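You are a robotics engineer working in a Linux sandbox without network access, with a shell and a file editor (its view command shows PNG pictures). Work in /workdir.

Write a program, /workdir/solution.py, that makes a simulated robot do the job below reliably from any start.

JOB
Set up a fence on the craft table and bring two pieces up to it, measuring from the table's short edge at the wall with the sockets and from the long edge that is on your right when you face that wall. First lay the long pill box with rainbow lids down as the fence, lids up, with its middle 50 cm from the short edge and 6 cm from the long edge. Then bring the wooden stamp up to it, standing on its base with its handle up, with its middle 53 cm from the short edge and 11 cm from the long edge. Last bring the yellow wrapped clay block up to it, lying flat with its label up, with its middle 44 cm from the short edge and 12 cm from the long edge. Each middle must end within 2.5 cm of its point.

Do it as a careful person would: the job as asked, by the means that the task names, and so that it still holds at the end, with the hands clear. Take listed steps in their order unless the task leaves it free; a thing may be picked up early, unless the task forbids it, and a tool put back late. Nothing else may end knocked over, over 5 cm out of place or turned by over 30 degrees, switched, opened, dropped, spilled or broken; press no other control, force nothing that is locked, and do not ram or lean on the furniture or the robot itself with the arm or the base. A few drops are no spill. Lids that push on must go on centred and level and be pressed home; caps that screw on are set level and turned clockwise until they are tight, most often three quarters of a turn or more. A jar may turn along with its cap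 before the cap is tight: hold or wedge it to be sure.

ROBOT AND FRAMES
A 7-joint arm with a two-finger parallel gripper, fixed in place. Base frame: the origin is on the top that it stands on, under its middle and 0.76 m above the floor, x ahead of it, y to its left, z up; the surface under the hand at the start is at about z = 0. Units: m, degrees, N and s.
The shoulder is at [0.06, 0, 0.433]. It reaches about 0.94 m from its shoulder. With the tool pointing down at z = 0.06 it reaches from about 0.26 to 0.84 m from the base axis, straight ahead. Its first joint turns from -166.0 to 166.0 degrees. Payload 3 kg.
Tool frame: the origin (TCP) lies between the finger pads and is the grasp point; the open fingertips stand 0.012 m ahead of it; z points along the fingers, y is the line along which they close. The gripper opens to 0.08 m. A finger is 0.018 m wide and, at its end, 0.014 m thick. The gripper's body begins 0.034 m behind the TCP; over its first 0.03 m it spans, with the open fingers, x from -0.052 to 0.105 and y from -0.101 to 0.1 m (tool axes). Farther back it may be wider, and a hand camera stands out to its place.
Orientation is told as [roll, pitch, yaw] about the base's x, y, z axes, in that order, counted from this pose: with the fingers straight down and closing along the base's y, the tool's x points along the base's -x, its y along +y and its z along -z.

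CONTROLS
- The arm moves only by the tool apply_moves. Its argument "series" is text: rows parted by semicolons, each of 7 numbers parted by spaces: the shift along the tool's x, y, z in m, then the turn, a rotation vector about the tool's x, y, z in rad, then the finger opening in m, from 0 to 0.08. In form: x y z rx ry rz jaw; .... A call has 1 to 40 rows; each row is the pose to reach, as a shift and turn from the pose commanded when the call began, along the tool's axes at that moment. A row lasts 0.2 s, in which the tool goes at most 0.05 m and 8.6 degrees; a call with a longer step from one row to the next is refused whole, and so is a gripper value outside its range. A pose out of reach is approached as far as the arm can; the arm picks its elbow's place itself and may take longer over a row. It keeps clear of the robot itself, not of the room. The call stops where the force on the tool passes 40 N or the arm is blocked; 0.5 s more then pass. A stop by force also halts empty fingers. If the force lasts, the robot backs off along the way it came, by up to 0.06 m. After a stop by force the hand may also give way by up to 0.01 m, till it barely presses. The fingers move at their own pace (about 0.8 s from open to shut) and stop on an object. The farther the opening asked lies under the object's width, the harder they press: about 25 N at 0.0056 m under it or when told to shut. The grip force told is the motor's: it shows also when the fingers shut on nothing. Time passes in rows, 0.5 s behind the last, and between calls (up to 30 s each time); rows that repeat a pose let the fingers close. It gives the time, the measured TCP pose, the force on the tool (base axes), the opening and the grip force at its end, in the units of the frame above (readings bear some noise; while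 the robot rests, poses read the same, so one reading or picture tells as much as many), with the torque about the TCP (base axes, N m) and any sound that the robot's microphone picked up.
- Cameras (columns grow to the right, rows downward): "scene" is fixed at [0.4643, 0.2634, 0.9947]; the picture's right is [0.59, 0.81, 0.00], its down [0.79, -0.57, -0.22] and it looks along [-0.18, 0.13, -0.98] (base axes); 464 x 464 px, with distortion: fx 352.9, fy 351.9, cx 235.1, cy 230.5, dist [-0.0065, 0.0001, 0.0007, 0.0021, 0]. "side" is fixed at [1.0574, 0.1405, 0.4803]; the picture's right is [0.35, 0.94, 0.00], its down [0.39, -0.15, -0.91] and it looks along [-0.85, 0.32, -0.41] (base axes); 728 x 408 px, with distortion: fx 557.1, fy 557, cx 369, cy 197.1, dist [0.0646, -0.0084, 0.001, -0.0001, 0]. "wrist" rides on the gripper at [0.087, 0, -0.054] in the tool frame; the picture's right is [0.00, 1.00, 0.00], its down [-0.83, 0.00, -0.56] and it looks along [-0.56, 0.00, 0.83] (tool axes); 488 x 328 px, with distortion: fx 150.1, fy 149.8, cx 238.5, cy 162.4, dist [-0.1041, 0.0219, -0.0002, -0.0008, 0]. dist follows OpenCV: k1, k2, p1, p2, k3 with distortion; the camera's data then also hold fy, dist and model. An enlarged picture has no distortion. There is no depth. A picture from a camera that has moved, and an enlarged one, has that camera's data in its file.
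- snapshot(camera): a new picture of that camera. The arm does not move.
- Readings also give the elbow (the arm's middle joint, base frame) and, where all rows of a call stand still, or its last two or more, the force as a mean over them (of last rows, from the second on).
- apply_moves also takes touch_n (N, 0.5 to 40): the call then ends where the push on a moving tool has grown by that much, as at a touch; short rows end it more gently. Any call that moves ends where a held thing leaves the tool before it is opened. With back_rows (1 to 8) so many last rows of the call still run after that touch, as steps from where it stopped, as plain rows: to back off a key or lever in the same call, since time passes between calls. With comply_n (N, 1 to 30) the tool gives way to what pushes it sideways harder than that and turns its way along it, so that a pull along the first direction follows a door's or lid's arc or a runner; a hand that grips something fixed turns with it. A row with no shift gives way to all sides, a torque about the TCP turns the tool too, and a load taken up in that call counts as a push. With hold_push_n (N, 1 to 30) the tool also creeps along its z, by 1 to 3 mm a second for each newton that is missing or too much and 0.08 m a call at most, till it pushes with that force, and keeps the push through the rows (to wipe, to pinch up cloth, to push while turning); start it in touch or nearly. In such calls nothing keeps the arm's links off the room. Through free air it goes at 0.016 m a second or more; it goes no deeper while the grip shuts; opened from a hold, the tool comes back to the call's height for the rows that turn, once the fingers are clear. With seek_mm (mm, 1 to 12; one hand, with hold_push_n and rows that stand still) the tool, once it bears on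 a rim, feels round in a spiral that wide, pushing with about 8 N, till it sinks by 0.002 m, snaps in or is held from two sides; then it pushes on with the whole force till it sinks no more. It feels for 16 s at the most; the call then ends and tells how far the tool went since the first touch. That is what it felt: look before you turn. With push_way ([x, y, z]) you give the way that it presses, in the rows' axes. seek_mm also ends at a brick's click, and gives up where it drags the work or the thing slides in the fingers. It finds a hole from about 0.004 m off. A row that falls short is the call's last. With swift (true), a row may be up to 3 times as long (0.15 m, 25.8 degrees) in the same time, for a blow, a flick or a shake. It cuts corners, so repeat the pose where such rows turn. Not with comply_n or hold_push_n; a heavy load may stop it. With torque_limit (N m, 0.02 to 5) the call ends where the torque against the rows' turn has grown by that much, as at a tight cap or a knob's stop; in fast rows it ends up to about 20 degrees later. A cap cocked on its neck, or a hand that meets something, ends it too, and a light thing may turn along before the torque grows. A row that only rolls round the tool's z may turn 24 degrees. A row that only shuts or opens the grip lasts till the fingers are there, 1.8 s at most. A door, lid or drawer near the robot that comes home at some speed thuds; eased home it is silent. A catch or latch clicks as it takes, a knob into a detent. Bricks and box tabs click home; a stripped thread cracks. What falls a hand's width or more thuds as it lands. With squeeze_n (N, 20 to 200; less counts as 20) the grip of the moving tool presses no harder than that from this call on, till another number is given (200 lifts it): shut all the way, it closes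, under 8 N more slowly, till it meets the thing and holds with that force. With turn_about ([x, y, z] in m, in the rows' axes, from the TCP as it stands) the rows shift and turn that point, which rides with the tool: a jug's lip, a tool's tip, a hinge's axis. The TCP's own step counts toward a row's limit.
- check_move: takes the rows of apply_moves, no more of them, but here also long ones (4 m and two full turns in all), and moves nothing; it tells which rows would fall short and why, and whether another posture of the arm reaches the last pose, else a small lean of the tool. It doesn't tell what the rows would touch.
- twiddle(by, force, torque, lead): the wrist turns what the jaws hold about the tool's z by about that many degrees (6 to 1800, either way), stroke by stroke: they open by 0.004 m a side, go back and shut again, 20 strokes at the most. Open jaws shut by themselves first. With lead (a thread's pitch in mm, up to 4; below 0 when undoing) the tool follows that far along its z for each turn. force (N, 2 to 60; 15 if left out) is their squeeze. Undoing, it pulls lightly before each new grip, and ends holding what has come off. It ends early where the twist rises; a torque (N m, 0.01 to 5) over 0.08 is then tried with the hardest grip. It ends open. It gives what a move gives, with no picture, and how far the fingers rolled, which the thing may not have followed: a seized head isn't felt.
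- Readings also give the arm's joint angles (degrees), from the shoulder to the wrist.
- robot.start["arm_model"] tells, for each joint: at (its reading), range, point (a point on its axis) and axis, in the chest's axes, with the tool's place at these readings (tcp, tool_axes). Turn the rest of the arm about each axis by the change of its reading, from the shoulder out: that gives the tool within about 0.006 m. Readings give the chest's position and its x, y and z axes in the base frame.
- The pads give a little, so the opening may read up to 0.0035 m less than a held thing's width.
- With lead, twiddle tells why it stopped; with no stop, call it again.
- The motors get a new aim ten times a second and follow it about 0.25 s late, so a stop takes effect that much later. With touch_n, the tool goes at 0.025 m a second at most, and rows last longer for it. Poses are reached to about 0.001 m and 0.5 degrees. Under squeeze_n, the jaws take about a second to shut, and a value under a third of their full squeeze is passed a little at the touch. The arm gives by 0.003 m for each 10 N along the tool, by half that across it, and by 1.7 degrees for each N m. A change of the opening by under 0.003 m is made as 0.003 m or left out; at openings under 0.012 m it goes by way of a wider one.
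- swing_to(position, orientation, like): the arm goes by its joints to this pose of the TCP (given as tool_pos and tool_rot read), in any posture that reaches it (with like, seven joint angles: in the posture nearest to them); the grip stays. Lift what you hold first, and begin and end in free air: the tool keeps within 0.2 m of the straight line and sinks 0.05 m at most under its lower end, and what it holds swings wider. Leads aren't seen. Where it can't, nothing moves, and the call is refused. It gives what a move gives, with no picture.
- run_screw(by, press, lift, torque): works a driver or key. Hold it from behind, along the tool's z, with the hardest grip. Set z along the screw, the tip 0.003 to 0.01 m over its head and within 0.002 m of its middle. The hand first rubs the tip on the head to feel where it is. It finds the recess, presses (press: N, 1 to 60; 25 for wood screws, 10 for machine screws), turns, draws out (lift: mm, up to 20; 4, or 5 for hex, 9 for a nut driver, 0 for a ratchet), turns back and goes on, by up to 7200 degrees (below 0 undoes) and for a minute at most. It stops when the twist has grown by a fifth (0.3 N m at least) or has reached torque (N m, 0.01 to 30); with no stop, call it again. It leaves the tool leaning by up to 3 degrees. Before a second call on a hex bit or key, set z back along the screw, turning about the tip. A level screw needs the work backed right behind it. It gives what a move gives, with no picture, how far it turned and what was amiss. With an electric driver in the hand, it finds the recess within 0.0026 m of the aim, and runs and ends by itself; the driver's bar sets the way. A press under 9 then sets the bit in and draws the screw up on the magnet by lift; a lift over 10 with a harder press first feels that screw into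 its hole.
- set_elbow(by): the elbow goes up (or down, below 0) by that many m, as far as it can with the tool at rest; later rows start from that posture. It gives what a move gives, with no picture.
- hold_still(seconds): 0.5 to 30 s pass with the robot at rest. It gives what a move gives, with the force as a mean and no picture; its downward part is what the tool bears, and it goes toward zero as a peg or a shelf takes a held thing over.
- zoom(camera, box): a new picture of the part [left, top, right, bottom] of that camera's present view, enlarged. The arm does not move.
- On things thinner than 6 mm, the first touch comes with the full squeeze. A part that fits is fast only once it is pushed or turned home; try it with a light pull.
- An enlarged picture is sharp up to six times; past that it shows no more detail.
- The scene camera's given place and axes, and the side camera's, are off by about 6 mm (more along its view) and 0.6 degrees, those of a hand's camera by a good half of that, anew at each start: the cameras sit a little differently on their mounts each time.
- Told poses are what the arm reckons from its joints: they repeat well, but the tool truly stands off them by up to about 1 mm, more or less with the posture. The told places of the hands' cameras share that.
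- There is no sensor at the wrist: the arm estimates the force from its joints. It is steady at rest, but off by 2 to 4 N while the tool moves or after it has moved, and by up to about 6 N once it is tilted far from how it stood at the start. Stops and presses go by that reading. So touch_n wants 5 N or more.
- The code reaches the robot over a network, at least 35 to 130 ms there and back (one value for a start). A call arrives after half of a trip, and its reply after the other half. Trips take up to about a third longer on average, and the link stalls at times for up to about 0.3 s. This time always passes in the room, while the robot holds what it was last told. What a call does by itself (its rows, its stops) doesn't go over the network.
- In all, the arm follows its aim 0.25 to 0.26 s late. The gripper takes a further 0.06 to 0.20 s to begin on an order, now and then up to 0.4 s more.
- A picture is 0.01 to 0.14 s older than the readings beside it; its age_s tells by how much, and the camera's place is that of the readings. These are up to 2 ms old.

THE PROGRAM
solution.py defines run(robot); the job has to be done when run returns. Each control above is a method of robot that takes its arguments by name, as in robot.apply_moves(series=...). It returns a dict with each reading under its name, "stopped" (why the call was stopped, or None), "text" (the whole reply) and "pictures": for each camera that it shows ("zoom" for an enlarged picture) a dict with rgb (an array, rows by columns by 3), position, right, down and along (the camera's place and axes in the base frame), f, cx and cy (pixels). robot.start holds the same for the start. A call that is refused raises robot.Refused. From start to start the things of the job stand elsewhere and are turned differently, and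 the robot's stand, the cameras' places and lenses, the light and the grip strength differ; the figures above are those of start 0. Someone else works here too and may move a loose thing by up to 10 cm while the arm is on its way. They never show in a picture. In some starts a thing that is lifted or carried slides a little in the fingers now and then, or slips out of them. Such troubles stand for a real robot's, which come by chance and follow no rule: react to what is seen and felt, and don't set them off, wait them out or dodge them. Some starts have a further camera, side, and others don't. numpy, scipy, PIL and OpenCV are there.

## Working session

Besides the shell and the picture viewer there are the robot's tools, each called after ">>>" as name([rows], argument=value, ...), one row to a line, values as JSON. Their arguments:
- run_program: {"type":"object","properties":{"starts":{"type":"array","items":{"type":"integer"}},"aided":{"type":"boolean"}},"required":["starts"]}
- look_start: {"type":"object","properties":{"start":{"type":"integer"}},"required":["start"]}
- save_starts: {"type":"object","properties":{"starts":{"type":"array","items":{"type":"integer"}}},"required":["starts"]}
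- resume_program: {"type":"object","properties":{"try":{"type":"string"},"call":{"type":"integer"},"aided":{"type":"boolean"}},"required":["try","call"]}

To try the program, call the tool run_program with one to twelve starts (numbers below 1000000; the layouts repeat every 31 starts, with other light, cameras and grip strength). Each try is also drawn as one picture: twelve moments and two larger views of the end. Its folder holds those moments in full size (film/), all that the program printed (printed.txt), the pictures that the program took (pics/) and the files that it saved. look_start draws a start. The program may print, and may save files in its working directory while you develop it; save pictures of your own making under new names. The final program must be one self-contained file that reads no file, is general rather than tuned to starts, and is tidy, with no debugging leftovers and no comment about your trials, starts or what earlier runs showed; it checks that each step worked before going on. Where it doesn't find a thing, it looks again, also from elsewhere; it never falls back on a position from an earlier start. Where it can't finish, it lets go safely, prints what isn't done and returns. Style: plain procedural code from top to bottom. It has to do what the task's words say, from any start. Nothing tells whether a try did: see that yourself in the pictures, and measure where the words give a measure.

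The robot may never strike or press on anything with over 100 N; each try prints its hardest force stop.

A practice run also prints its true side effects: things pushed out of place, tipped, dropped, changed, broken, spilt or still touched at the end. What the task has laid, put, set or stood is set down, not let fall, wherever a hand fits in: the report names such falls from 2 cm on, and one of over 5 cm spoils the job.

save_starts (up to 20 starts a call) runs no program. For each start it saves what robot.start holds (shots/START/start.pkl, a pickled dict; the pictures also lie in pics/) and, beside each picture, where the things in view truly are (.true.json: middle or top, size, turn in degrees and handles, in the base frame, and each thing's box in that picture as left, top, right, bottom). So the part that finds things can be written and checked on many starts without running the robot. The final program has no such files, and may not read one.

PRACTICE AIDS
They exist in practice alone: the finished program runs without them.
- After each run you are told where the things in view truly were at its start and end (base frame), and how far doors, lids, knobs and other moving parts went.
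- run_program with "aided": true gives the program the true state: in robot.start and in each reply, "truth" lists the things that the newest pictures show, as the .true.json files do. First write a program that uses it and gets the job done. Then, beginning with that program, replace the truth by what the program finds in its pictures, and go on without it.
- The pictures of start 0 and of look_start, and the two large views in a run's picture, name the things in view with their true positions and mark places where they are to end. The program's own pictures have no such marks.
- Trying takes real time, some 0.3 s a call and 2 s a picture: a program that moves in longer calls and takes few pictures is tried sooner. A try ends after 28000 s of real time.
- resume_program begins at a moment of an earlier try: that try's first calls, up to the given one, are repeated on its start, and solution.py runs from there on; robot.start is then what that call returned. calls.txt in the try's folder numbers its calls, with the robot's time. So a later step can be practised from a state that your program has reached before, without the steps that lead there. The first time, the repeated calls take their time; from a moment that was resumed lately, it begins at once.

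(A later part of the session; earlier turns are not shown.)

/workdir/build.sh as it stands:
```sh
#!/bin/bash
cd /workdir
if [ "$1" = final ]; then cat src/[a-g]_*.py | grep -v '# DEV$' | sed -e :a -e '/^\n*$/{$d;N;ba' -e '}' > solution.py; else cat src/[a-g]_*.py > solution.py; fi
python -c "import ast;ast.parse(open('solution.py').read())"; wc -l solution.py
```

```bash
cd /workdir && cat src/e_plan.py
```

```text
# ---------------------------------------------------------------- planning

TIP_GAP = 0.0025        # between the fingertips and the table in a grip
KNOB = 0.0205           # the stamp is held this far above its middle
LIFTS = (0.025, 0.04, 0.06, 0.1)
HOPELESS = 150.0        # choices are weighed by cost; an easy one costs under 20
PICK_OPENINGS = {BOX: (0.074, 0.06), STAMP: (0.07, 0.046), CLAY: (0.08, 0.07, 0.062)}
RELEASE_OPENINGS = {BOX: 0.066, STAMP: 0.048, CLAY: 0.059}
# The fence lies a little towards the edge, to leave room for a finger behind it.
AIMS = {BOX: (0.50, 0.056), STAMP: (0.533, 0.11), CLAY: (0.44, 0.12)}


def gap_cost(gap):
    gap = np.maximum(gap, -0.02)
    tight = np.where(gap > 0, 40 * np.exp(-gap / 0.0025), 40 - 4e4 * gap)
    return tight + 3 * np.exp(-gap / 0.01)


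def reach_cost(poses):
    spare = reach_to_spare(poses)
    wrist_radius = np.sum(wrist_offset(poses)[..., :2] * heading(bearing_of(poses)), axis=-1)
    cramped = (np.maximum(0.19 - wrist_radius, 0.0) / 0.02) ** 2
    return np.where(spare > 0.0005, 12 * np.exp(-np.maximum(spare, 0) / 0.005) + cramped, np.inf)


def grips(name, pose):
    """Ways to hold a thing as [side, offset, pitch], and what each costs by itself."""
    pitches = np.radians([-25, -15, -8, 0, 8, 15, 20, 25, 30, 37, 45])
    if name == BOX:
        ways = corners((0, np.pi), np.linspace(-0.07, 0.07, 15), pitches[:-2])
        return ways, (ways[:, 1] / 0.025) ** 2 + (ways[:, 2] / 0.17) ** 2
    if name == CLAY:
        ways = corners(np.arange(4) * np.pi / 2, np.linspace(-0.03, 0.03, 13), pitches)
        ways = ways[abs(ways[:, 1]) < 0.0205 + 0.016 * np.sin(ways[:, 2] * np.sign(ways[:, 1]))]
        return ways, (ways[:, 1] / 0.007) ** 2 + (ways[:, 2] / 0.26) ** 2
    if pose[4] == 0:
        ways = corners(np.arange(16) * np.pi / 8, (0.0,), pitches)
        return ways, (ways[:, 2] / 0.2) ** 2 + 1.5 * np.cos(ways[:, 0]) ** 2
    leans = np.radians([-15, 0, 15, 30, 45, 55, 62])
    ways = np.vstack([corners((0.0,), (0.0,), leans - np.pi / 2),
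                      corners((np.pi,), (0.0,), leans[:4] + np.pi / 2)])
    return ways, np.zeros(len(ways))


def tip_depth(pitch):
    """How far the fingertips reach below the TCP."""
    return 0.012 * np.cos(pitch) + 0.009 * abs(np.sin(pitch))


def tool_poses(name, ways, poses):
    """The tool's poses when it holds the thing at these poses in these ways."""
    side, offset, pitch = np.moveaxis(ways, -1, 0)
    yaw = poses[..., 3] + side
    pitch = pitch + poses[..., 4] * np.round(np.cos(side))
    if name == STAMP:
        position = poses[..., :3] + turned(poses[..., 3], poses[..., 4])[..., 2] * KNOB
    else:
        position = poses[..., :3] * [1.0, 1.0, 0.0]
    level = position[..., :2] + offset[..., None] * heading(yaw)
    height = np.maximum(position[..., 2], tip_depth(pitch) + TIP_GAP)
    return np.concatenate([level, np.stack([height, unwound(yaw, level), pitch], -1)], axis=-1)


def goal_places(job, name):
    """Poses for a thing at and close to its point, and what each costs."""
    steps = np.array([-0.009, -0.0045, 0.0, 0.0045, 0.009, 0.0135])
    turns = {BOX: (0.0, np.pi),
             STAMP: np.pi / 2 + np.radians([0, 180, 12, -12, 192, 168]),
             CLAY: np.radians(np.arange(0, 360, 15))}[name]
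    options = corners(steps, steps, turns)
    options = options[np.hypot(options[:, 0], options[:, 1]) < (0.0065 if name == BOX else 0.0145)]
    middles = table_point(job["table"], *(options[:, :2] + AIMS[name]).T)
    poses = np.c_[middles, np.full(len(options), SHAPES[name]["middle"]),
                  job["table"][2] + options[:, 2], np.zeros(len(options))]
    askew = wrapped(options[:, 2], np.pi / 2)
    tabs_inward = (name == BOX) & (options[:, 2] > 0)
    costs = (np.hypot(options[:, 0], options[:, 1]) / 0.005) ** 2 + (askew / 0.2) ** 2
    return poses, costs + 4 * tabs_inward


def spare_places(job, name):
    """Poses on open table, in easy reach and off the goals, and what each costs."""
    table, now = job["table"], job["things"][name]
    spots = table_point(table, *corners(np.arange(0.3, 1.0, 0.03), np.arange(0.1, 0.34, 0.03),
                                        (0.0,))[:, :2].T)
    radius = np.linalg.norm(spots - SHOULDER[:2], axis=1)
    distance = np.linalg.norm(spots - now[:2], axis=1)
    others = other_things(job, name)
    goals = {other: goal_places(job, other)[0][0] for other in GOALS if other != name}
    probe = np.c_[spots, np.full(len(spots), 0.01)]
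    room = free_space(job, probe, others)
    room_above = free_space(job, probe + [0, 0, 0.05], others)
    off_goals = np.min([np.linalg.norm(spots - goal[:2], axis=1) for goal in goals.values()], 0)
    off_reach = (radius - 0.52) / 0.12 if now[4] == 0 else (radius - 0.64) / 0.05
    costs = (off_reach ** 2 + 6 * distance + 60 * np.maximum(0.09 - room, 0)
             + 100 * np.maximum(0.06 - room_above, 0) + 50 * (distance < 0.04)
             + (0 if name == BOX else 200 * np.maximum(0.17 - off_goals, 0)))
    poses, pose_costs = [], []
    for index in np.argsort(costs)[:30]:
        for turn in (0, 2) if name == BOX else range(4):
            yaw = table[2] + turn * np.pi / 2
            poses.append([*spots[index], SHAPES[name]["middle"], yaw, 0.0])
            pose_costs.append(costs[index])
        if now[4] != 0:
            poses.append([*spots[index], LYING_HEIGHT, bearing_of(spots[index]) + np.pi, now[4]])
            pose_costs.append(costs[index] + 25)
    return np.array(poses), np.array(pose_costs)


def other_things(job, *names):
    return {name: pose for name, pose in job["things"].items() if name not in names}


def raised(poses, height):
    return poses + [0, 0, height, 0, 0]


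def way_up(pose):
    """From a grip's pose straight up off the thing, then back to a pose to look from."""
    above = raised(pose, 0.04)
    back = -tool_axes(pose)[..., 2] @ np.eye(3, 5)
    return np.array([above, within_reach(above + 0.03 * back, 0.004),
                     within_reach(above + 0.07 * back, 0.012)])


def surface_points(name):
    return np.vstack([box_points(middle, np.array(half) - 0.2 * radius, 0.016)
                      for middle, half, radius in SHAPES[name]["solids"]])


def standing_cost(job, poses, opening, others):
    """What it costs to bring the open hand down to these poses, or up from them."""
    _, halfway, top = way_up(poses)
    return gap_cost(np.min([clearance(job, stage, opening, others) - margin for stage, margin
                            in ((poses, 0.0), (halfway, 0.0), (top, 0.005))], axis=0))


def pick_options(job, name, pose):
    """The grips in reach on a thing at that pose: ways, tool poses, openings and costs."""
    ways, costs = grips(name, pose)
    picks = tool_poses(name, ways, pose[None])
    costs = costs + reach_cost(picks) + reach_cost(raised(picks, 0.04))
    for failed in job["failed"]:
        costs += 15 * (np.linalg.norm((picks - failed) * [1, 1, 1, 0.04, 0.04], axis=1) < 0.014)
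    usable = np.isfinite(costs)
    by_opening = np.array([standing_cost(job, picks[usable], opening, {**job["things"], name: pose})
                           for opening in PICK_OPENINGS[name]])
    return (ways[usable], picks[usable], np.take(PICK_OPENINGS[name], by_opening.argmin(axis=0)),
            costs[usable] + by_opening.min(axis=0))


def ranked_transfers(job, name, places, place_costs):
    """The cheapest ways to take a thing to one of the places, each with another grip."""
    others, surface = other_things(job, name), surface_points(name)
    ways, picks, openings, costs = pick_options(job, name, job["things"][name])
    puts = tool_poses(name, ways[:, None], places[None])
    surfaces = np.array([placed(surface, place) for place in places])
    place_costs = place_costs + gap_cost(free_space(job, surfaces, others).min(axis=1))
    bounds = (costs[:, None] + place_costs + reach_cost(puts)
              + 0.5 * abs(puts[..., 3] - picks[:, None, 3])
              + np.where(abs(puts[..., 4]) > 1.1, np.inf, 0.0))
    order = np.argsort(bounds, axis=None)
    order = order[np.isfinite(bounds.ravel()[order])][:4500]
    best = {}
    for batch in np.array_split(order, max(len(order) // 150, 1)):
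        found = sorted(plan["cost"] for plan in best.values())
        if not len(batch) or (len(found) >= 8 and bounds.flat[batch[0]] > found[0] + 3):
            break
        rows, columns = np.unravel_index(batch, bounds.shape)
        totals = bounds[rows, columns] + standing_cost(job, puts[rows, columns],
                                                       RELEASE_OPENINGS[name], others)
        for row, column, total in zip(rows, columns, totals):
            if row not in best or total < best[row]["cost"]:
                best[row] = {"name": name, "cost": total, "grip": ways[row], "pick": picks[row],
                             "put": puts[row, column], "place": places[column],
                             "opening": openings[row]}
    return sorted((plan for plan in best.values() if plan["cost"] < HOPELESS),
                  key=lambda plan: plan["cost"])[:40]


def carrying_cost(job, plan, load, route):
    """What a route costs for tight gaps, and for bad places to land if the thing slipped out."""
    name, others = plan["name"], other_things(job, plan["name"])
    poses = np.vstack([route[0], subdivided(route, 0.015, 0.12)])
    if reach_to_spare(poses).min() < 0.0003:
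        return np.inf
    lift = route[0, 2] - plan["pick"][2]
    landed = load @ tool_axes(poses).transpose(0, 2, 1) + raised(poses, -lift)[:, None, :3]
    from_edge = on_table(job["table"], landed.mean(axis=1))[1]
    ends = [raised(plan[end], height) for end in ("pick", "put")
            for height in np.arange(0.04, lift, 0.02)]
    gaps = clearance(job, np.vstack([poses, *ends]), SHAPES[name]["width"], others, load)
    return (gap_cost(gaps.min() - 0.002)
            + 0.4 * np.sum(free_space(job, landed, others).min(axis=1) < 0)
            + 400 * np.maximum(min(0.07, from_edge[0], from_edge[-1]) - from_edge, 0).max()
            + 60 * np.maximum(0.06 - from_edge, 0).mean())


def carrying_way(job, plan):
    """The lowest, shortest clear way for the held thing, as waypoints; None if there is none."""
    name, pick, put = plan["name"], plan["pick"], plan["put"]
    load = (placed(surface_points(name), job["things"][name]) - pick[:3]) @ tool_axes(pick)
    chance = np.random.default_rng(0)
    routes = [np.array([pick, put])]
    for count in [1] * 60 + [2] * 60:
        vias = pick + np.sort(chance.uniform(0, 1, (count, 1)), axis=0) * (put - pick)
        vias[:, :2] += chance.normal(0, 0.07, (count, 2))
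        turning = np.sort(chance.uniform(-0.3, 1.3, count).clip(0, 1))
        vias[:, 3] = pick[3] + turning * (put[3] - pick[3])
        routes.append(np.vstack([pick, within_reach(vias, 0.01), put]))
    options = [(150 * lift + 8 * np.linalg.norm(np.diff(route[:, :2], axis=0), axis=1).sum()
                + 0.3 * len(route), raised(route, lift)) for route in routes for lift in LIFTS]
    best_cost, best_route = 75.0, None
    for cost, route in sorted(options, key=lambda option: option[0]):
        if cost >= best_cost:
            break
        cost += carrying_cost(job, plan, load, route)
        if cost < best_cost:
            best_cost, best_route = cost, route
    return best_route


def free_ways(job, goal):
    """The clear ways for the empty hand to a pose in free air, the most direct one first."""
    start = present_pose(job)
    goal = np.r_[goal[:3], unwound(goal[3], goal), goal[4]]
    ways = [[goal]]
    for height in (0.0, 0.17, 0.26):
        ends = [within_reach(np.r_[pose[:2], max(pose[2], height), pose[3:]])
                for pose in (start, goal)]
        inward = [np.r_[SHOULDER[:2] + 0.55 * heading(bearing_of(pose)), pose[2:]] for pose in ends]
        ways += [[*ends, goal], [ends[0], *inward, ends[1], goal], [*inward, goal]]
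    clear = []
    for way in ways:
        poses = np.vstack([start, subdivided([start, *way], 0.02, 0.15)])
        gaps = clearance(job, poses, job["opening"], job["things"])
        wanted = np.minimum(0.025, np.minimum(gaps[0] + 0.003 * np.arange(-1, len(gaps) - 1),
                                              gaps[-1] + 0.003 * np.arange(len(gaps) - 2, -2, -1)))
        if gaps[-1] > 0.003 and (gaps > wanted).all():
            clear.append(way)
    return clear


def first_workable(robot, job, plans):
    """The first of the plans that has a clear way and that the arm can follow."""
    for plan in plans:
        down, up = way_up(plan["pick"])[::-1], way_up(plan["put"])
        there = next((way for way in free_ways(job, down[0])[:4] if arm_can_follow(
            robot, job, [*way, *down[1:], plan["pick"]], plan["opening"])), None)
        route = None if there is None else carrying_way(job, plan)
        if route is not None and arm_can_follow(
                robot, job, [*there, *down[1:], plan["pick"], *route, plan["put"], *up],
                RELEASE_OPENINGS[plan["name"]]):
            return dict(plan, route=route)
    return None


def plan_step(robot, job, name):
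    """The next transfer for a thing: to its goal, or first to a spare place.

    Where another of the things is in the way, that one is put aside first.
    """
    goals = goal_places(job, name)
    direct = [dict(plan, final=True) for plan in ranked_transfers(job, name, *goals)]
    plan = first_workable(robot, job, [plan for plan in direct if plan["cost"] <= 20])
    if plan is not None:
        return plan
    choices = [plan for plan in direct if plan["cost"] > 20]
    blocked = not direct or carrying_way(job, direct[0]) is None
    for moved in set(job["things"]) & set(GOALS):
        spares = spare_places(job, moved)
        afterwards = dict(job, things={**job["things"], moved: spares[0][0]})
        later = ranked_transfers(afterwards, name, *goals) if job["detours"][moved] < 3 else []
        if later and (moved == name or blocked or later[0]["cost"] < direct[0]["cost"] - 10):
            apart = np.linalg.norm(job["things"][moved][:2] - job["things"][name][:2])
            extra = later[0]["cost"] + 8 + 20 * apart + 50 * is_in_place(job, moved)
            choices += [dict(plan, cost=plan["cost"] + extra)
                        for plan in ranked_transfers(job, moved, *spares)]
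    return first_workable(robot, job, sorted(choices, key=lambda plan: plan["cost"]))


def press_options(job, name):
    """Poses in which the shut fingertips press on a thing's flat top, and what each costs."""
    pose = job["things"][name]
    middle, half, _ = SHAPES[name]["solids"][0]
    inner = box_points(middle, np.array(half) - 0.007, 0.01)
    spots = placed(inner, pose)
    on_top = spots[:, 2] > spots[:, 2].max() - 1e-4
    leans = corners(np.radians(np.arange(-90, 200, 15)),
                    np.radians([-35, -30, -15, 0, 15, 30, 40, 50]), (0.0,))
    presses = np.array([[x, y, z + 0.007 + tip_depth(pitch), bearing_of(pose) + turn, pitch]
                        for x, y, z in spots[on_top] for turn, pitch, _ in leans])
    off_middle = np.repeat(np.sum(((inner[on_top] - middle) / half) ** 2, axis=1), len(leans))
    costs = reach_cost(raised(presses, -0.002)) + (presses[:, 4] / 0.4) ** 2 + 7 * off_middle
    usable = np.isfinite(costs)
    return presses[usable], costs[usable] + standing_cost(job, presses[usable], 0.0,
                                                          other_things(job, name))


def shift_options(job, name):
    """Shifts over the table that make a thing easier to grip, and what each costs."""
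    pose, others = job["things"][name], other_things(job, name)
    length, way, _ = corners((0.05, 0.07, 0.09), np.radians(np.arange(0, 360, 15)), (0.0,)).T
    shifts = np.c_[length[:, None] * heading(job["table"][2] + way), np.zeros((len(way), 3))]
    surface = placed(surface_points(name), pose)
    gaps = np.array([free_space(job, surface + part * shifts[:, None, :3], others).min(axis=1)
                     for part in np.linspace(0.2, 1.0, 5)])
    ends = pose + shifts
    costs = (gap_cost(gaps.min(axis=0)) + 150 * np.maximum(0.09 - gaps[-1], 0) + 20 * length
             + 200 * np.maximum(np.linalg.norm(ends[:, :2] - SHOULDER[:2], axis=1) - 0.74, 0)
             + 900 * np.maximum(0.07 - on_table(job["table"], ends)[1], 0))
    order = [index for index in np.argsort(costs)[:24] if costs[index] < 70]
    now, *then = [pick_options(job, name, place)[3].min(initial=HOPELESS)
                  for place in (pose, *ends[order])]
    options = [(shifts[index], costs[index] + min(cost, 40.0)) for index, cost in zip(order, then)
               if cost < now - 12 or now == HOPELESS]
    return sorted(options, key=lambda option: option[1])


def plan_drag(robot, job, name):
    """Where the shut fingertips start and end that slide a thing into the open; or None."""
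    pose, others = job["things"][name], other_things(job, name)
    if name == STAMP and pose[4] == 0:
        return None
    presses, press_costs = press_options(job, name)
    options = []
    for shift, shift_cost in shift_options(job, name)[:8]:
        way = shift[:2] / np.linalg.norm(shift)
        offsets = presses[:, :2] - pose[:2]
        slewing = (offsets @ [-way[1], way[0]]) ** 2 + np.minimum(offsets @ way, 0.0) ** 2
        costs = press_costs + slewing / 0.015 ** 2
        for index in np.argsort(costs)[:20]:
            poses = presses[index] + np.linspace(0.2, 1.0, 5)[:, None] * shift
            cost = (costs[index] + shift_cost + reach_cost(poses).max()
                    + standing_cost(job, poses, 0.0, others).max())
            options.append((cost, presses[index], poses[-1]))
    for cost, start, end in sorted(options, key=lambda option: option[0])[:30]:
        down = way_up(start)[::-1]
        if cost < 130 and any(arm_can_follow(robot, job, [*way, *down[1:], start, end], 0.0)
                              for way in free_ways(job, down[0])[:4]):
            log(True, "drag c%.0f" % cost, name[:6], np.round(on_table(job["table"], start), 3), np.round(on_table(job["table"], end), 3), np.degrees(start[3:] - [job["table"][2], 0]).round())  # DEV
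            return start, end
    return None


def miss_of(job, name):
    """How far a thing's middle is from its point."""
    return float(np.linalg.norm(np.subtract(on_table(job["table"], job["things"][name]),
                                            GOALS[name])))


def is_in_place(job, name, within=0.019):
    pose = job["things"].get(name)
    if pose is None:
        return False
    in_line = name != BOX or abs(wrapped(pose[3] - job["table"][2], np.pi)) < 0.1
    return miss_of(job, name) < within and pose[4] == 0 and in_line
```

```bash
cd /workdir && cat src/f_look.py src/g_run.py; cat p4.py off.py
```

```text
# ---------------------------------------------------------------- looking

WIDE_VIEW, NEAR_VIEW = [0, 0, 488, 280], [80, 0, 408, 220]


def pose_change(name, pose, other):
    """How far the thing's ends lie apart in the two poses."""
    period = SHAPES[name]["turn_period"] if pose[4] == 0 else 2 * np.pi
    length = 0.07 if name == BOX else 0.03
    return (np.linalg.norm(pose[:3] - other[:3]) + 0.05 * abs(pose[4] - other[4])
            + length * abs(wrapped(pose[3] - other[3], period)))


def has_gone(view, name, pose):
    """Whether the view shows bare table where the thing should be."""
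    total, in_sight, area = agreement(view, name, pose)
    outline = silhouette(view, pose, SHAPES[name]["solids"]) & view["open"]
    return in_sight > max(0.4 * area, 60) and total < 0 and view["teal"][outline].mean() > 0.4


def note_sightings(job, view):
    """Keep for each thing the sharpest sighting that still holds."""
    for name in SHAPES:
        pose, sighting = job["things"].get(name), view["sightings"].get(name)
        if pose is not None and sighting is not None:
            stale = agreement(view, name, pose)[0] < 0.4 * sighting["pixels"]
        else:
            stale = pose is not None and has_gone(view, name, pose)
        if stale:
            print("The %s is no longer where it was." % name)
            del job["things"][name]
        if sighting is not None:
            sharpness = sighting["pixels"] * sighting["in_sight"] ** 4
            if name not in job["things"] or sharpness > 0.7 * job["sharpness"][name]:
                job["things"][name], job["sharpness"][name] = sighting["pose"], sharpness


def look(robot, job):
    """Take a view from here and bring the things and the map up to date."""
    view = take_view(robot, job, NEAR_VIEW)
    read_view(view, job["table"], [])
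    note_sightings(job, view)
    add_to_map(job, view)
    job["clutter"] = clutter_distances(job)


def follow(robot, job, way):
    """Take the empty hand along a way in free air; back off if it meets anything."""
    start = present_pose(job)
    if move(robot, job, way):
        return True
    if job["reading"]["stopped"]:
        poses = np.vstack([start, subdivided([start, *way], 0.02, 0.15)])
        reached = np.linalg.norm((poses - present_pose(job)) * [1, 1, 1, 0.1, 0.1], axis=1).argmin()
        move(robot, job, poses[max(reached - 4, 0):max(reached, 1)][::-1], 0.02)
        job["bumps"] += 1
        if job["bumps"] > 1:
            raise Trouble("the arm keeps meeting something that it does not see")
    return False


def travel(robot, job, goal):
    """Take the empty hand to a pose by a clear way; tell whether it got there."""
    way = next((way for way in free_ways(job, goal)
                if arm_can_follow(robot, job, way, job["opening"])), None)
    log(way is None, " travel", way is not None, goal.round(2), job["reading"]["joint angles"])  # DEV
    return way is not None and follow(robot, job, way)


def viewpoint(place, height, yaw, pitch):
    pose = np.r_[place, height, yaw, pitch]
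    pose[3] = unwound(yaw, pose)
    return within_reach(pose, 0.04)


def untwist(robot, job):
    """If the upper arm has wound itself round, unwind it where that hardly moves the hand."""
    bearing = job["table"][2] + 0.15
    home = viewpoint(SHOULDER[:2] + 0.46 * heading(bearing), 0.28, bearing + 0.8, 0.0)
    if abs(job["reading"]["joint angles"][2]) > 70 and travel(robot, job, home):
        try:
            job["reading"] = robot.swing_to(
                position=job["reading"]["tool_pos"], orientation=job["reading"]["tool_rot"],
                like=[float(np.degrees(bearing)), 0.0, 0.0, 144.0, 0.0, 36.0, -45.0])
        except robot.Refused:
            print("The arm stays in its present posture.")
        log(True, " untwisted", job["reading"]["joint angles"], job["reading"]["stopped"])  # DEV


def survey_poses(table):
    """Poses from which the hand camera sees all of the table within reach, from many sides."""
    base = on_table(table, SHOULDER)[0]
    far = max(0.42, base - 0.7)
    spots = ((base - 0.44, 0.12, 0.3, 0.0, -0.1), (far, 0.12, 0.32, 0.0, -0.42),
             (far, 0.16, 0.32, -1.0, -0.2), (far, 0.1, 0.3, 0.9, -0.2),
             (far, 0.14, 0.3, 2.9, 0.0), (base - 0.52, 0.32, 0.28, 3.45, 0.0),
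             (base - 0.3, 0.42, 0.3, 3.6, 0.0), (base - 0.32, 0.24, 0.28, 1.8, 0.0),
             (base - 0.46, 0.1, 0.28, 1.87, 0.0))
    return [viewpoint(table_point(table, from_short, from_long), height, table[2] + yaw, pitch)
            for from_short, from_long, height, yaw, pitch in spots]


def views_from(robot, job, poses, box):
    """Views from those of the poses, all high over the table, that the arm can get to."""
    return [take_view(robot, job, box) for pose in poses
            if arm_can_follow(robot, job, [pose], job["opening"]) and follow(robot, job, [pose])]


def find_table(robot, job):
    """Look round for the table's corner, survey the table and return the views."""
    scene = scene_view(robot)
    bearing = bearing_of(present_pose(job))
    ahead = SHOULDER[:2] + 0.48 * heading(bearing)
    first = []
    for turn in (0.0, -0.9, 0.9, -1.5, 1.6):
        first += views_from(robot, job, [viewpoint(ahead, 0.36, bearing + turn, -0.3)], WIDE_VIEW)
        guess = rough_table([scene, *first])
        if guess is None:
            continue
        views = views_from(robot, job, survey_poses(guess)[:2], NEAR_VIEW)
        table = rough_table(views) if views else None
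        if table is None or abs(wrapped(table[2] - guess[2])) > 0.15:
            continue
        views += views_from(robot, job, survey_poses(table)[2:], NEAR_VIEW)
        fit = fine_table(first + views, table)
        if fit is not None:
            job["table"], job["mounting"] = fit
            return [with_mounting(view, job["mounting"]) for view in views]
    raise Trouble("the table's edges were not found")


def survey(robot, job):
    views = find_table(robot, job)
    for number, view in enumerate(views):
        read_view(view, job["table"], views[:number])
    for name in SHAPES:
        poses = [view["sightings"][name]["pose"] for view in views if name in view["sightings"]]
        if poses:
            job["things"][name] = max(poses, key=lambda pose: support(views, name, pose))
            job["sharpness"][name] = max(agreement(view, name, job["things"][name])[0]
                                         for view in views)
    for view in views:
        add_to_map(job, view)
    job["clutter"] = clutter_distances(job)


def poses_round(place, height):
    """Poses that look down on a place from several sides."""
    bearing = bearing_of(place)
    return [viewpoint(place[:2] - 0.02 * heading(bearing + turn), height, bearing + turn, pitch)
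            for turn, pitch in ((-1.3, 0.0), (0.0, -0.25), (1.4, 0.0), (3.0, 0.2))]


def find_things(robot, job):
    """Look for any of the job's things that is missing: near by first, then all over."""
    for pose in poses_round(present_pose(job), 0.22) + survey_poses(job["table"]):
        if set(GOALS) <= set(job["things"]):
            return
        if travel(robot, job, pose):
            look(robot, job)
    for name in GOALS:
        if name not in job["things"]:
            raise Trouble("the %s was not found" % name)


# ---------------------------------------------------------------- handling

def shift_since(job, believed):
    """The most that any thing has shifted from the poses believed; endless if one is lost."""
    return max(pose_change(name, pose, job["things"][name]) if name in job["things"] else np.inf
               for name, pose in believed.items())


def approach(robot, job, name):
    """Plan a transfer and go above its grip; plan anew while closer looks show something else."""
    looked_round = False
    for attempt in range(10):
        find_things(robot, job)
        untwist(robot, job)
        plan = plan_step(robot, job, name)
        log_plan(job, name, plan)  # DEV
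        if (plan is None or plan["cost"] > 20) and not looked_round:
            looked_round = True
            for pose in poses_round(job["things"][name], 0.2):
                if travel(robot, job, pose):
                    look(robot, job)
            continue
        if (plan is None or plan["cost"] > 35) and drag(robot, job, name):
            continue
        if plan is None:
            break
        believed = dict(job["things"])
        set_opening(robot, job, plan["opening"])
        if not travel(robot, job, way_up(plan["pick"])[-1]):
            job["failed"].append(plan["pick"])
            continue
        look(robot, job)
        if shift_since(job, believed) < 0.005 + 0.002 * attempt:
            pick = tool_poses(plan["name"], plan["grip"], same_turn(
                plan["name"], job["things"][plan["name"]], believed[plan["name"]]))
            pick[3] = plan["pick"][3] + wrapped(pick[3] - plan["pick"][3])
            plan["route"][0] += pick - plan["pick"]
            return dict(plan, pick=pick)
    raise Trouble("no safe way was found to move the %s" % name)


def drag(robot, job, name):
    """Slide a thing to where it can be gripped; tell whether that was tried."""
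    stroke = plan_drag(robot, job, name) if job["drags"][name] < 3 else None
    if stroke is None:
        return False
    job["drags"][name] += 1
    start, end = stroke
    set_opening(robot, job, 0.0)
    if travel(robot, job, way_up(start)[-1]):
        left = feel_down(robot, job, way_up(start)[1::-1], 8, 0.005)
        if left < 0.005 and is_still_there(robot, job, name, 0.008):
            left = feel_down(robot, job, [raised(start, -0.005)], 6, 0.002)
            if job["reading"]["stopped"] and left < 0.009:
                press = raised(present_pose(job), -0.002)
                move(robot, job, [press, press + end - start], 0.005)
                log(True, " dragged", job["reading"]["force"], round(left, 4))  # DEV
        let_go(robot, job, 0.0)
    set_opening(robot, job, FULL_OPENING)
    job["sharpness"][name] = 0.0
    look(robot, job)
    return True


def same_turn(name, pose, like):
    """The pose, turned by the thing's symmetry to lie nearest to another."""
    yaw = like[3] + wrapped(pose[3] - like[3], SHAPES[name]["turn_period"])
    return np.r_[pose[:3], yaw, pose[4]]


def is_still_there(robot, job, name, within):
    """Whether a picture from close by shows the thing where it is believed to be."""
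    pose = job["things"][name]
    view = take_view(robot, job, WIDE_VIEW)
    view["evidence"] = colour_evidence(view, job["table"])
    sighting = refine(view, name, pose, table_freedoms(name))
    log(pose_change(name, pose, sighting["pose"]) > 0.004 or sighting["fit"] < 0.5, " close", name[:6], "z %.3f fit %.2f sight %.2f" % (present_pose(job)[2], sighting["fit"], sighting["in_sight"]), ((sighting["pose"] - pose) * [1e3, 1e3, 1e3, 57, 57]).round(1))  # DEV
    return sighting["fit"] > 0.3 and pose_change(name, pose, sighting["pose"]) < within


def feel_down(robot, job, waypoints, force, step):
    """Go down through the waypoints till the tool touches something; tell the height left."""
    for _ in range(4):
        before = present_pose(job)[2]
        ahead = [pose for pose in waypoints[:-1] if pose[2] < before] + [waypoints[-1]]
        move(robot, job, ahead, step, touch_n=force)
        left = present_pose(job)[2] - waypoints[-1][2]
        log(left > 0.014, " feel left %.4f" % left, (job["reading"]["stopped"] or "")[:70], job["reading"]["force"])  # DEV
        if not job["reading"]["stopped"] or left < 0.008 or before - present_pose(job)[2] < 0.003:
            break
    return left


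def is_holding(job, name):
    return abs(job["reading"]["width"] - SHAPES[name]["width"]) < 0.005


def pick_up(robot, job, plan):
    """Go down round the thing, seeing on the way that it is still there, and grip it."""
    name = plan["name"]
    for waypoints, within in ((way_up(plan["pick"])[1::-1], 0.008), ([plan["pick"]], 0.012)):
        if feel_down(robot, job, waypoints, 8, 0.005) > 0.005:
            print("The hand met something on its way down to the %s." % name)
            return False
        if not is_still_there(robot, job, name, within):
            print("The %s is not under the fingers." % name)
            return False
    set_opening(robot, job, 0.0)
    log(not is_holding(job, name), " grip", job["reading"]["width"], job["reading"]["grasp_force"], job["reading"]["force"], job["reading"]["joint angles"])  # DEV
    return is_holding(job, name)


def carry(robot, job, plan):
    """Lift the thing a little and carry it over its place; tell whether it is still held."""
    name = plan["name"]
    arrived = move(robot, job, plan["route"][:1], 0.01) and is_holding(job, name)
    arrived = arrived and move(robot, job, plan["route"][1:], 0.02)
    log(not (arrived and is_holding(job, name)), " carried", arrived, job["reading"]["width"], present_pose(job).round(3))  # DEV
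    return arrived and is_holding(job, name)


def set_down(robot, job, name, put):
    """Lower what is held till the table bears it."""
    if feel_down(robot, job, [raised(put, 0.008)], 6, 0.005) < 0.003:
        feel_down(robot, job, [raised(put, -0.005)], 6, 0.002)
    if name == BOX and present_pose(job)[2] > put[2]:
        # A box that has slid down hangs on a pad by a lid's tab: unhook it before opening.
        set_opening(robot, job, job["reading"]["width"] + 0.004)
        move(robot, job, [raised(put, -0.001)], 0.002, touch_n=6)


def let_go(robot, job, opening):
    """Open the fingers and take them straight up."""
    set_opening(robot, job, opening)
    up = way_up(present_pose(job))
    move(robot, job, up[:1], 0.012)
    move(robot, job, up[1:])


def transfer(robot, job, name):
    """One try at a step: take a thing, put it down where planned, and see how it lies."""
    plan = approach(robot, job, name)
    name = plan["name"]
    job["detours"][name] += not plan.get("final")
    if not pick_up(robot, job, plan):
        job["failed"].append(plan["pick"])
        let_go(robot, job, plan["opening"])
    else:
        job["held"] = plan
        del job["things"][name]
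        if carry(robot, job, plan):
            set_down(robot, job, name, plan["put"])
        else:
            print("The %s did not stay in the fingers all the way." % name)
            put_down_here(robot, job)
        job["held"] = None
        let_go(robot, job, RELEASE_OPENINGS[name])
    job["sharpness"][name] = 0.0
    look(robot, job)
    find_things(robot, job)
    log(plan.get("final") and not is_in_place(job, name, 0.012), " after", name[:6], np.round(on_table(job["table"], job["things"][name]), 4), np.degrees(job["things"][name][3:] - [job["table"][2], 0]).round(0), "t", job["reading"]["clock"])  # DEV


def put_down_here(robot, job):
    """If the fingers still hold the thing, set it down right below them."""
    job["reading"] = robot.hold_still(seconds=0.8)
    if job["reading"]["width"] > 0.01:
        plan, here = job["held"], present_pose(job)
        set_down(robot, job, plan["name"], raised(here, plan["put"][2] - here[2]))


def stand_back(robot, job):
    """Lift the hand well clear and take a last look at the fence."""
    for pose in poses_round(table_point(job["table"], *GOALS[STAMP]), 0.24)[1:]:
        if travel(robot, job, pose):
            return look(robot, job)


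def run(robot):
    job = {"reading": robot.start, "opening": FULL_OPENING, "mounting": np.zeros(6),
           "table": None, "things": {}, "sharpness": {}, "held": None,
           "detours": dict.fromkeys(GOALS, 0), "drags": dict.fromkeys(GOALS, 0),
           "failed": [], "bumps": 0, "mapped": [],
           "free": np.zeros(MAP_SHAPE, bool), "hits": np.zeros(MAP_SHAPE, np.uint8)}
    try:
        survey(robot, job)
        for _ in range(16):
            if all(is_in_place(job, name) for name in GOALS):
                stand_back(robot, job)
                find_things(robot, job)
            undone = [name for name in GOALS if not is_in_place(job, name)]
            if not undone:
                break
            transfer(robot, job, undone[0])
    except (Trouble, robot.Refused) as trouble:
        print("Stopped: %s." % trouble)
        if job["held"] is not None:
            put_down_here(robot, job)
            let_go(robot, job, RELEASE_OPENINGS[job["held"]["name"]])
    for name in GOALS:
        if is_in_place(job, name, TOLERANCE):
            print("The %s is %.1f cm from its point." % (name, 100 * miss_of(job, name)))
        else:
            print("Not done: the %s is not in its place." % name)


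def log_plan(job, name, p):  # DEV
    import pickle  # DEV
    job["n"] = job.get("n", 0) + 1  # DEV
    pickle.dump({k: job[k] for k in ("table", "mounting", "things", "detours", "reading")} | {"filled": np.packbits(job["clutter"] < 0)}, open("job%02d.pkl" % job["n"], "wb"))  # DEV
    if p is None: return print(name, "NO PLAN")  # DEV
    rel = lambda q: np.degrees(wrapped(q[3] - job["table"][2]))  # DEV
    log(p["cost"] > 9 or not p.get("final"), p["name"][:6], "F" if p.get("final") else "detour", "c%.0f" % p["cost"], "from %.3f %.3f" % on_table(job["table"], job["things"][p["name"]]), "off%.3f pit%.0f" % (p["grip"][1], np.degrees(p["grip"][2])), "yaw %.0f>%.0f" % (rel(p["pick"]), rel(p["put"])), "op", p["opening"], "to %.3f %.3f" % on_table(job["table"], p["place"]), "lift %.3f" % (p["route"][0, 2] - p["pick"][2]), len(p["route"]))  # DEV
def log(loud, *words):  # DEV
    print(*words, file=open("log.txt", "a"))  # DEV
    if loud: print(*words)  # DEV
from syn import *
j=layout(3); 
for n in GOALS:
    k=dict(j,things=dict(j['things'])); k['things'][n]=k['things'][n].copy(); k['things'][n][:2]=[1.5,1.0]
    print(n,plan_step(None,k,n),plan_drag(None,k,n))
seen=set()
for run in sorted(glob.glob('runs/*'))[::-1]:
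    run=run[5:]; s=int(run.split('start')[1])
    if s>19 or s in seen or not glob.glob(f'runs/{run}/job*.pkl'): continue
    seen.add(s); j=load(run,0); j['detours']=dict.fromkeys(GOALS,0); t=time.time(); r=sim(s,j); print(s,r[1],*r[4],'%.0fs'%(time.time()-t))
from dev import *
import sys,time
for f in sorted(glob.glob('src/[a-g]_*.py')): exec(open(f).read())
def log(loud,*w): print(*w)
def arm_can_follow(*a): return True
def load(run,n=-1):
    j=pickle.load(open(sorted(glob.glob(f'runs/{run}/job*.pkl'))[n],'rb'))
    F=np.unpackbits(j.pop('filled'))[:np.prod(MAP_SHAPE)].reshape(MAP_SHAPE)>0
    j.update(clutter=(ndimage.distance_transform_edt(~F)*VOXEL-VOXEL/2).astype('f4'),failed=[],opening=.066,drags=dict.fromkeys(GOALS,0))
    return j
def hmap(j,k=3):
    H=(j['clutter']<0).sum(2)*.004
    im=cv2.applyColorMap(np.clip(H/.1*255,0,255).astype('u1').T,cv2.COLORMAP_JET); im[H.T==0]=40
    im=cv2.resize(im,None,fx=k,fy=k,interpolation=0)
    for n,p in j['things'].items():
        P=placed(solid_corners(SHAPES[n]['solids'][0]),p); uv=(np.c_[on_table(j['table'],P)]-MAP_START[:2])/VOXEL*k+k/2
        cv2.polylines(im,[cv2.convexHull(uv.round().astype('i4'))],True,(255,255,255))
    return im
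def viewof(f,j):
    c=loadpic(f); axes=np.array([c['right'],c['down'],c['along']]).T
    v={"told_position":c['position'],"told_axes":Rotation.from_matrix(axes).as_matrix(),"f":c['f'],"centre":np.array([c['cx'],c['cy']]),"rgb":c['rgb']}
    v=with_mounting(v,j['mounting']); v['open']=np.ones(c['rgb'].shape[:2],bool); v=with_colours(v); v['evidence']=colour_evidence(v,j['table']); return v
def zooms(run): return sorted(glob.glob(f'runs/{run}/pics/*zoom.png'))
CAM=np.array([[0,1,0],[-.83,0,-.56],[-.56,0,.83]]).T
def rawview(f,wrist=True,width=.08):
    c=loadpic(f); axes=Rotation.from_matrix(np.array([c['right'],c['down'],c['along']]).T).as_matrix()
    v={"told_position":c['position'],"told_axes":axes,"f":c['f'],"centre":np.array([c['cx'],c['cy']]),"rgb":c['rgb']}
    v=with_mounting(v,np.zeros(6)); hand=np.zeros(c['rgb'].shape[:2],np.uint8)
    if wrist:
        tool=axes@Rotation.from_matrix(CAM).as_matrix().T; pos=c['position']-tool@[.087,0,-.054]
        for part in hand_parts(width):
            part=np.vstack([part+s for s in corners(*[(-.0035,.0035)]*3)]); part[:,2]=np.maximum(part[:,2],-.06)
            fill_hull(hand,project(v,part@tool.T+pos),1)
    v['open']=hand==0
    return with_colours(v)
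```

```bash
cd /workdir && ./build.sh
```

```text
1508 solution.py
```

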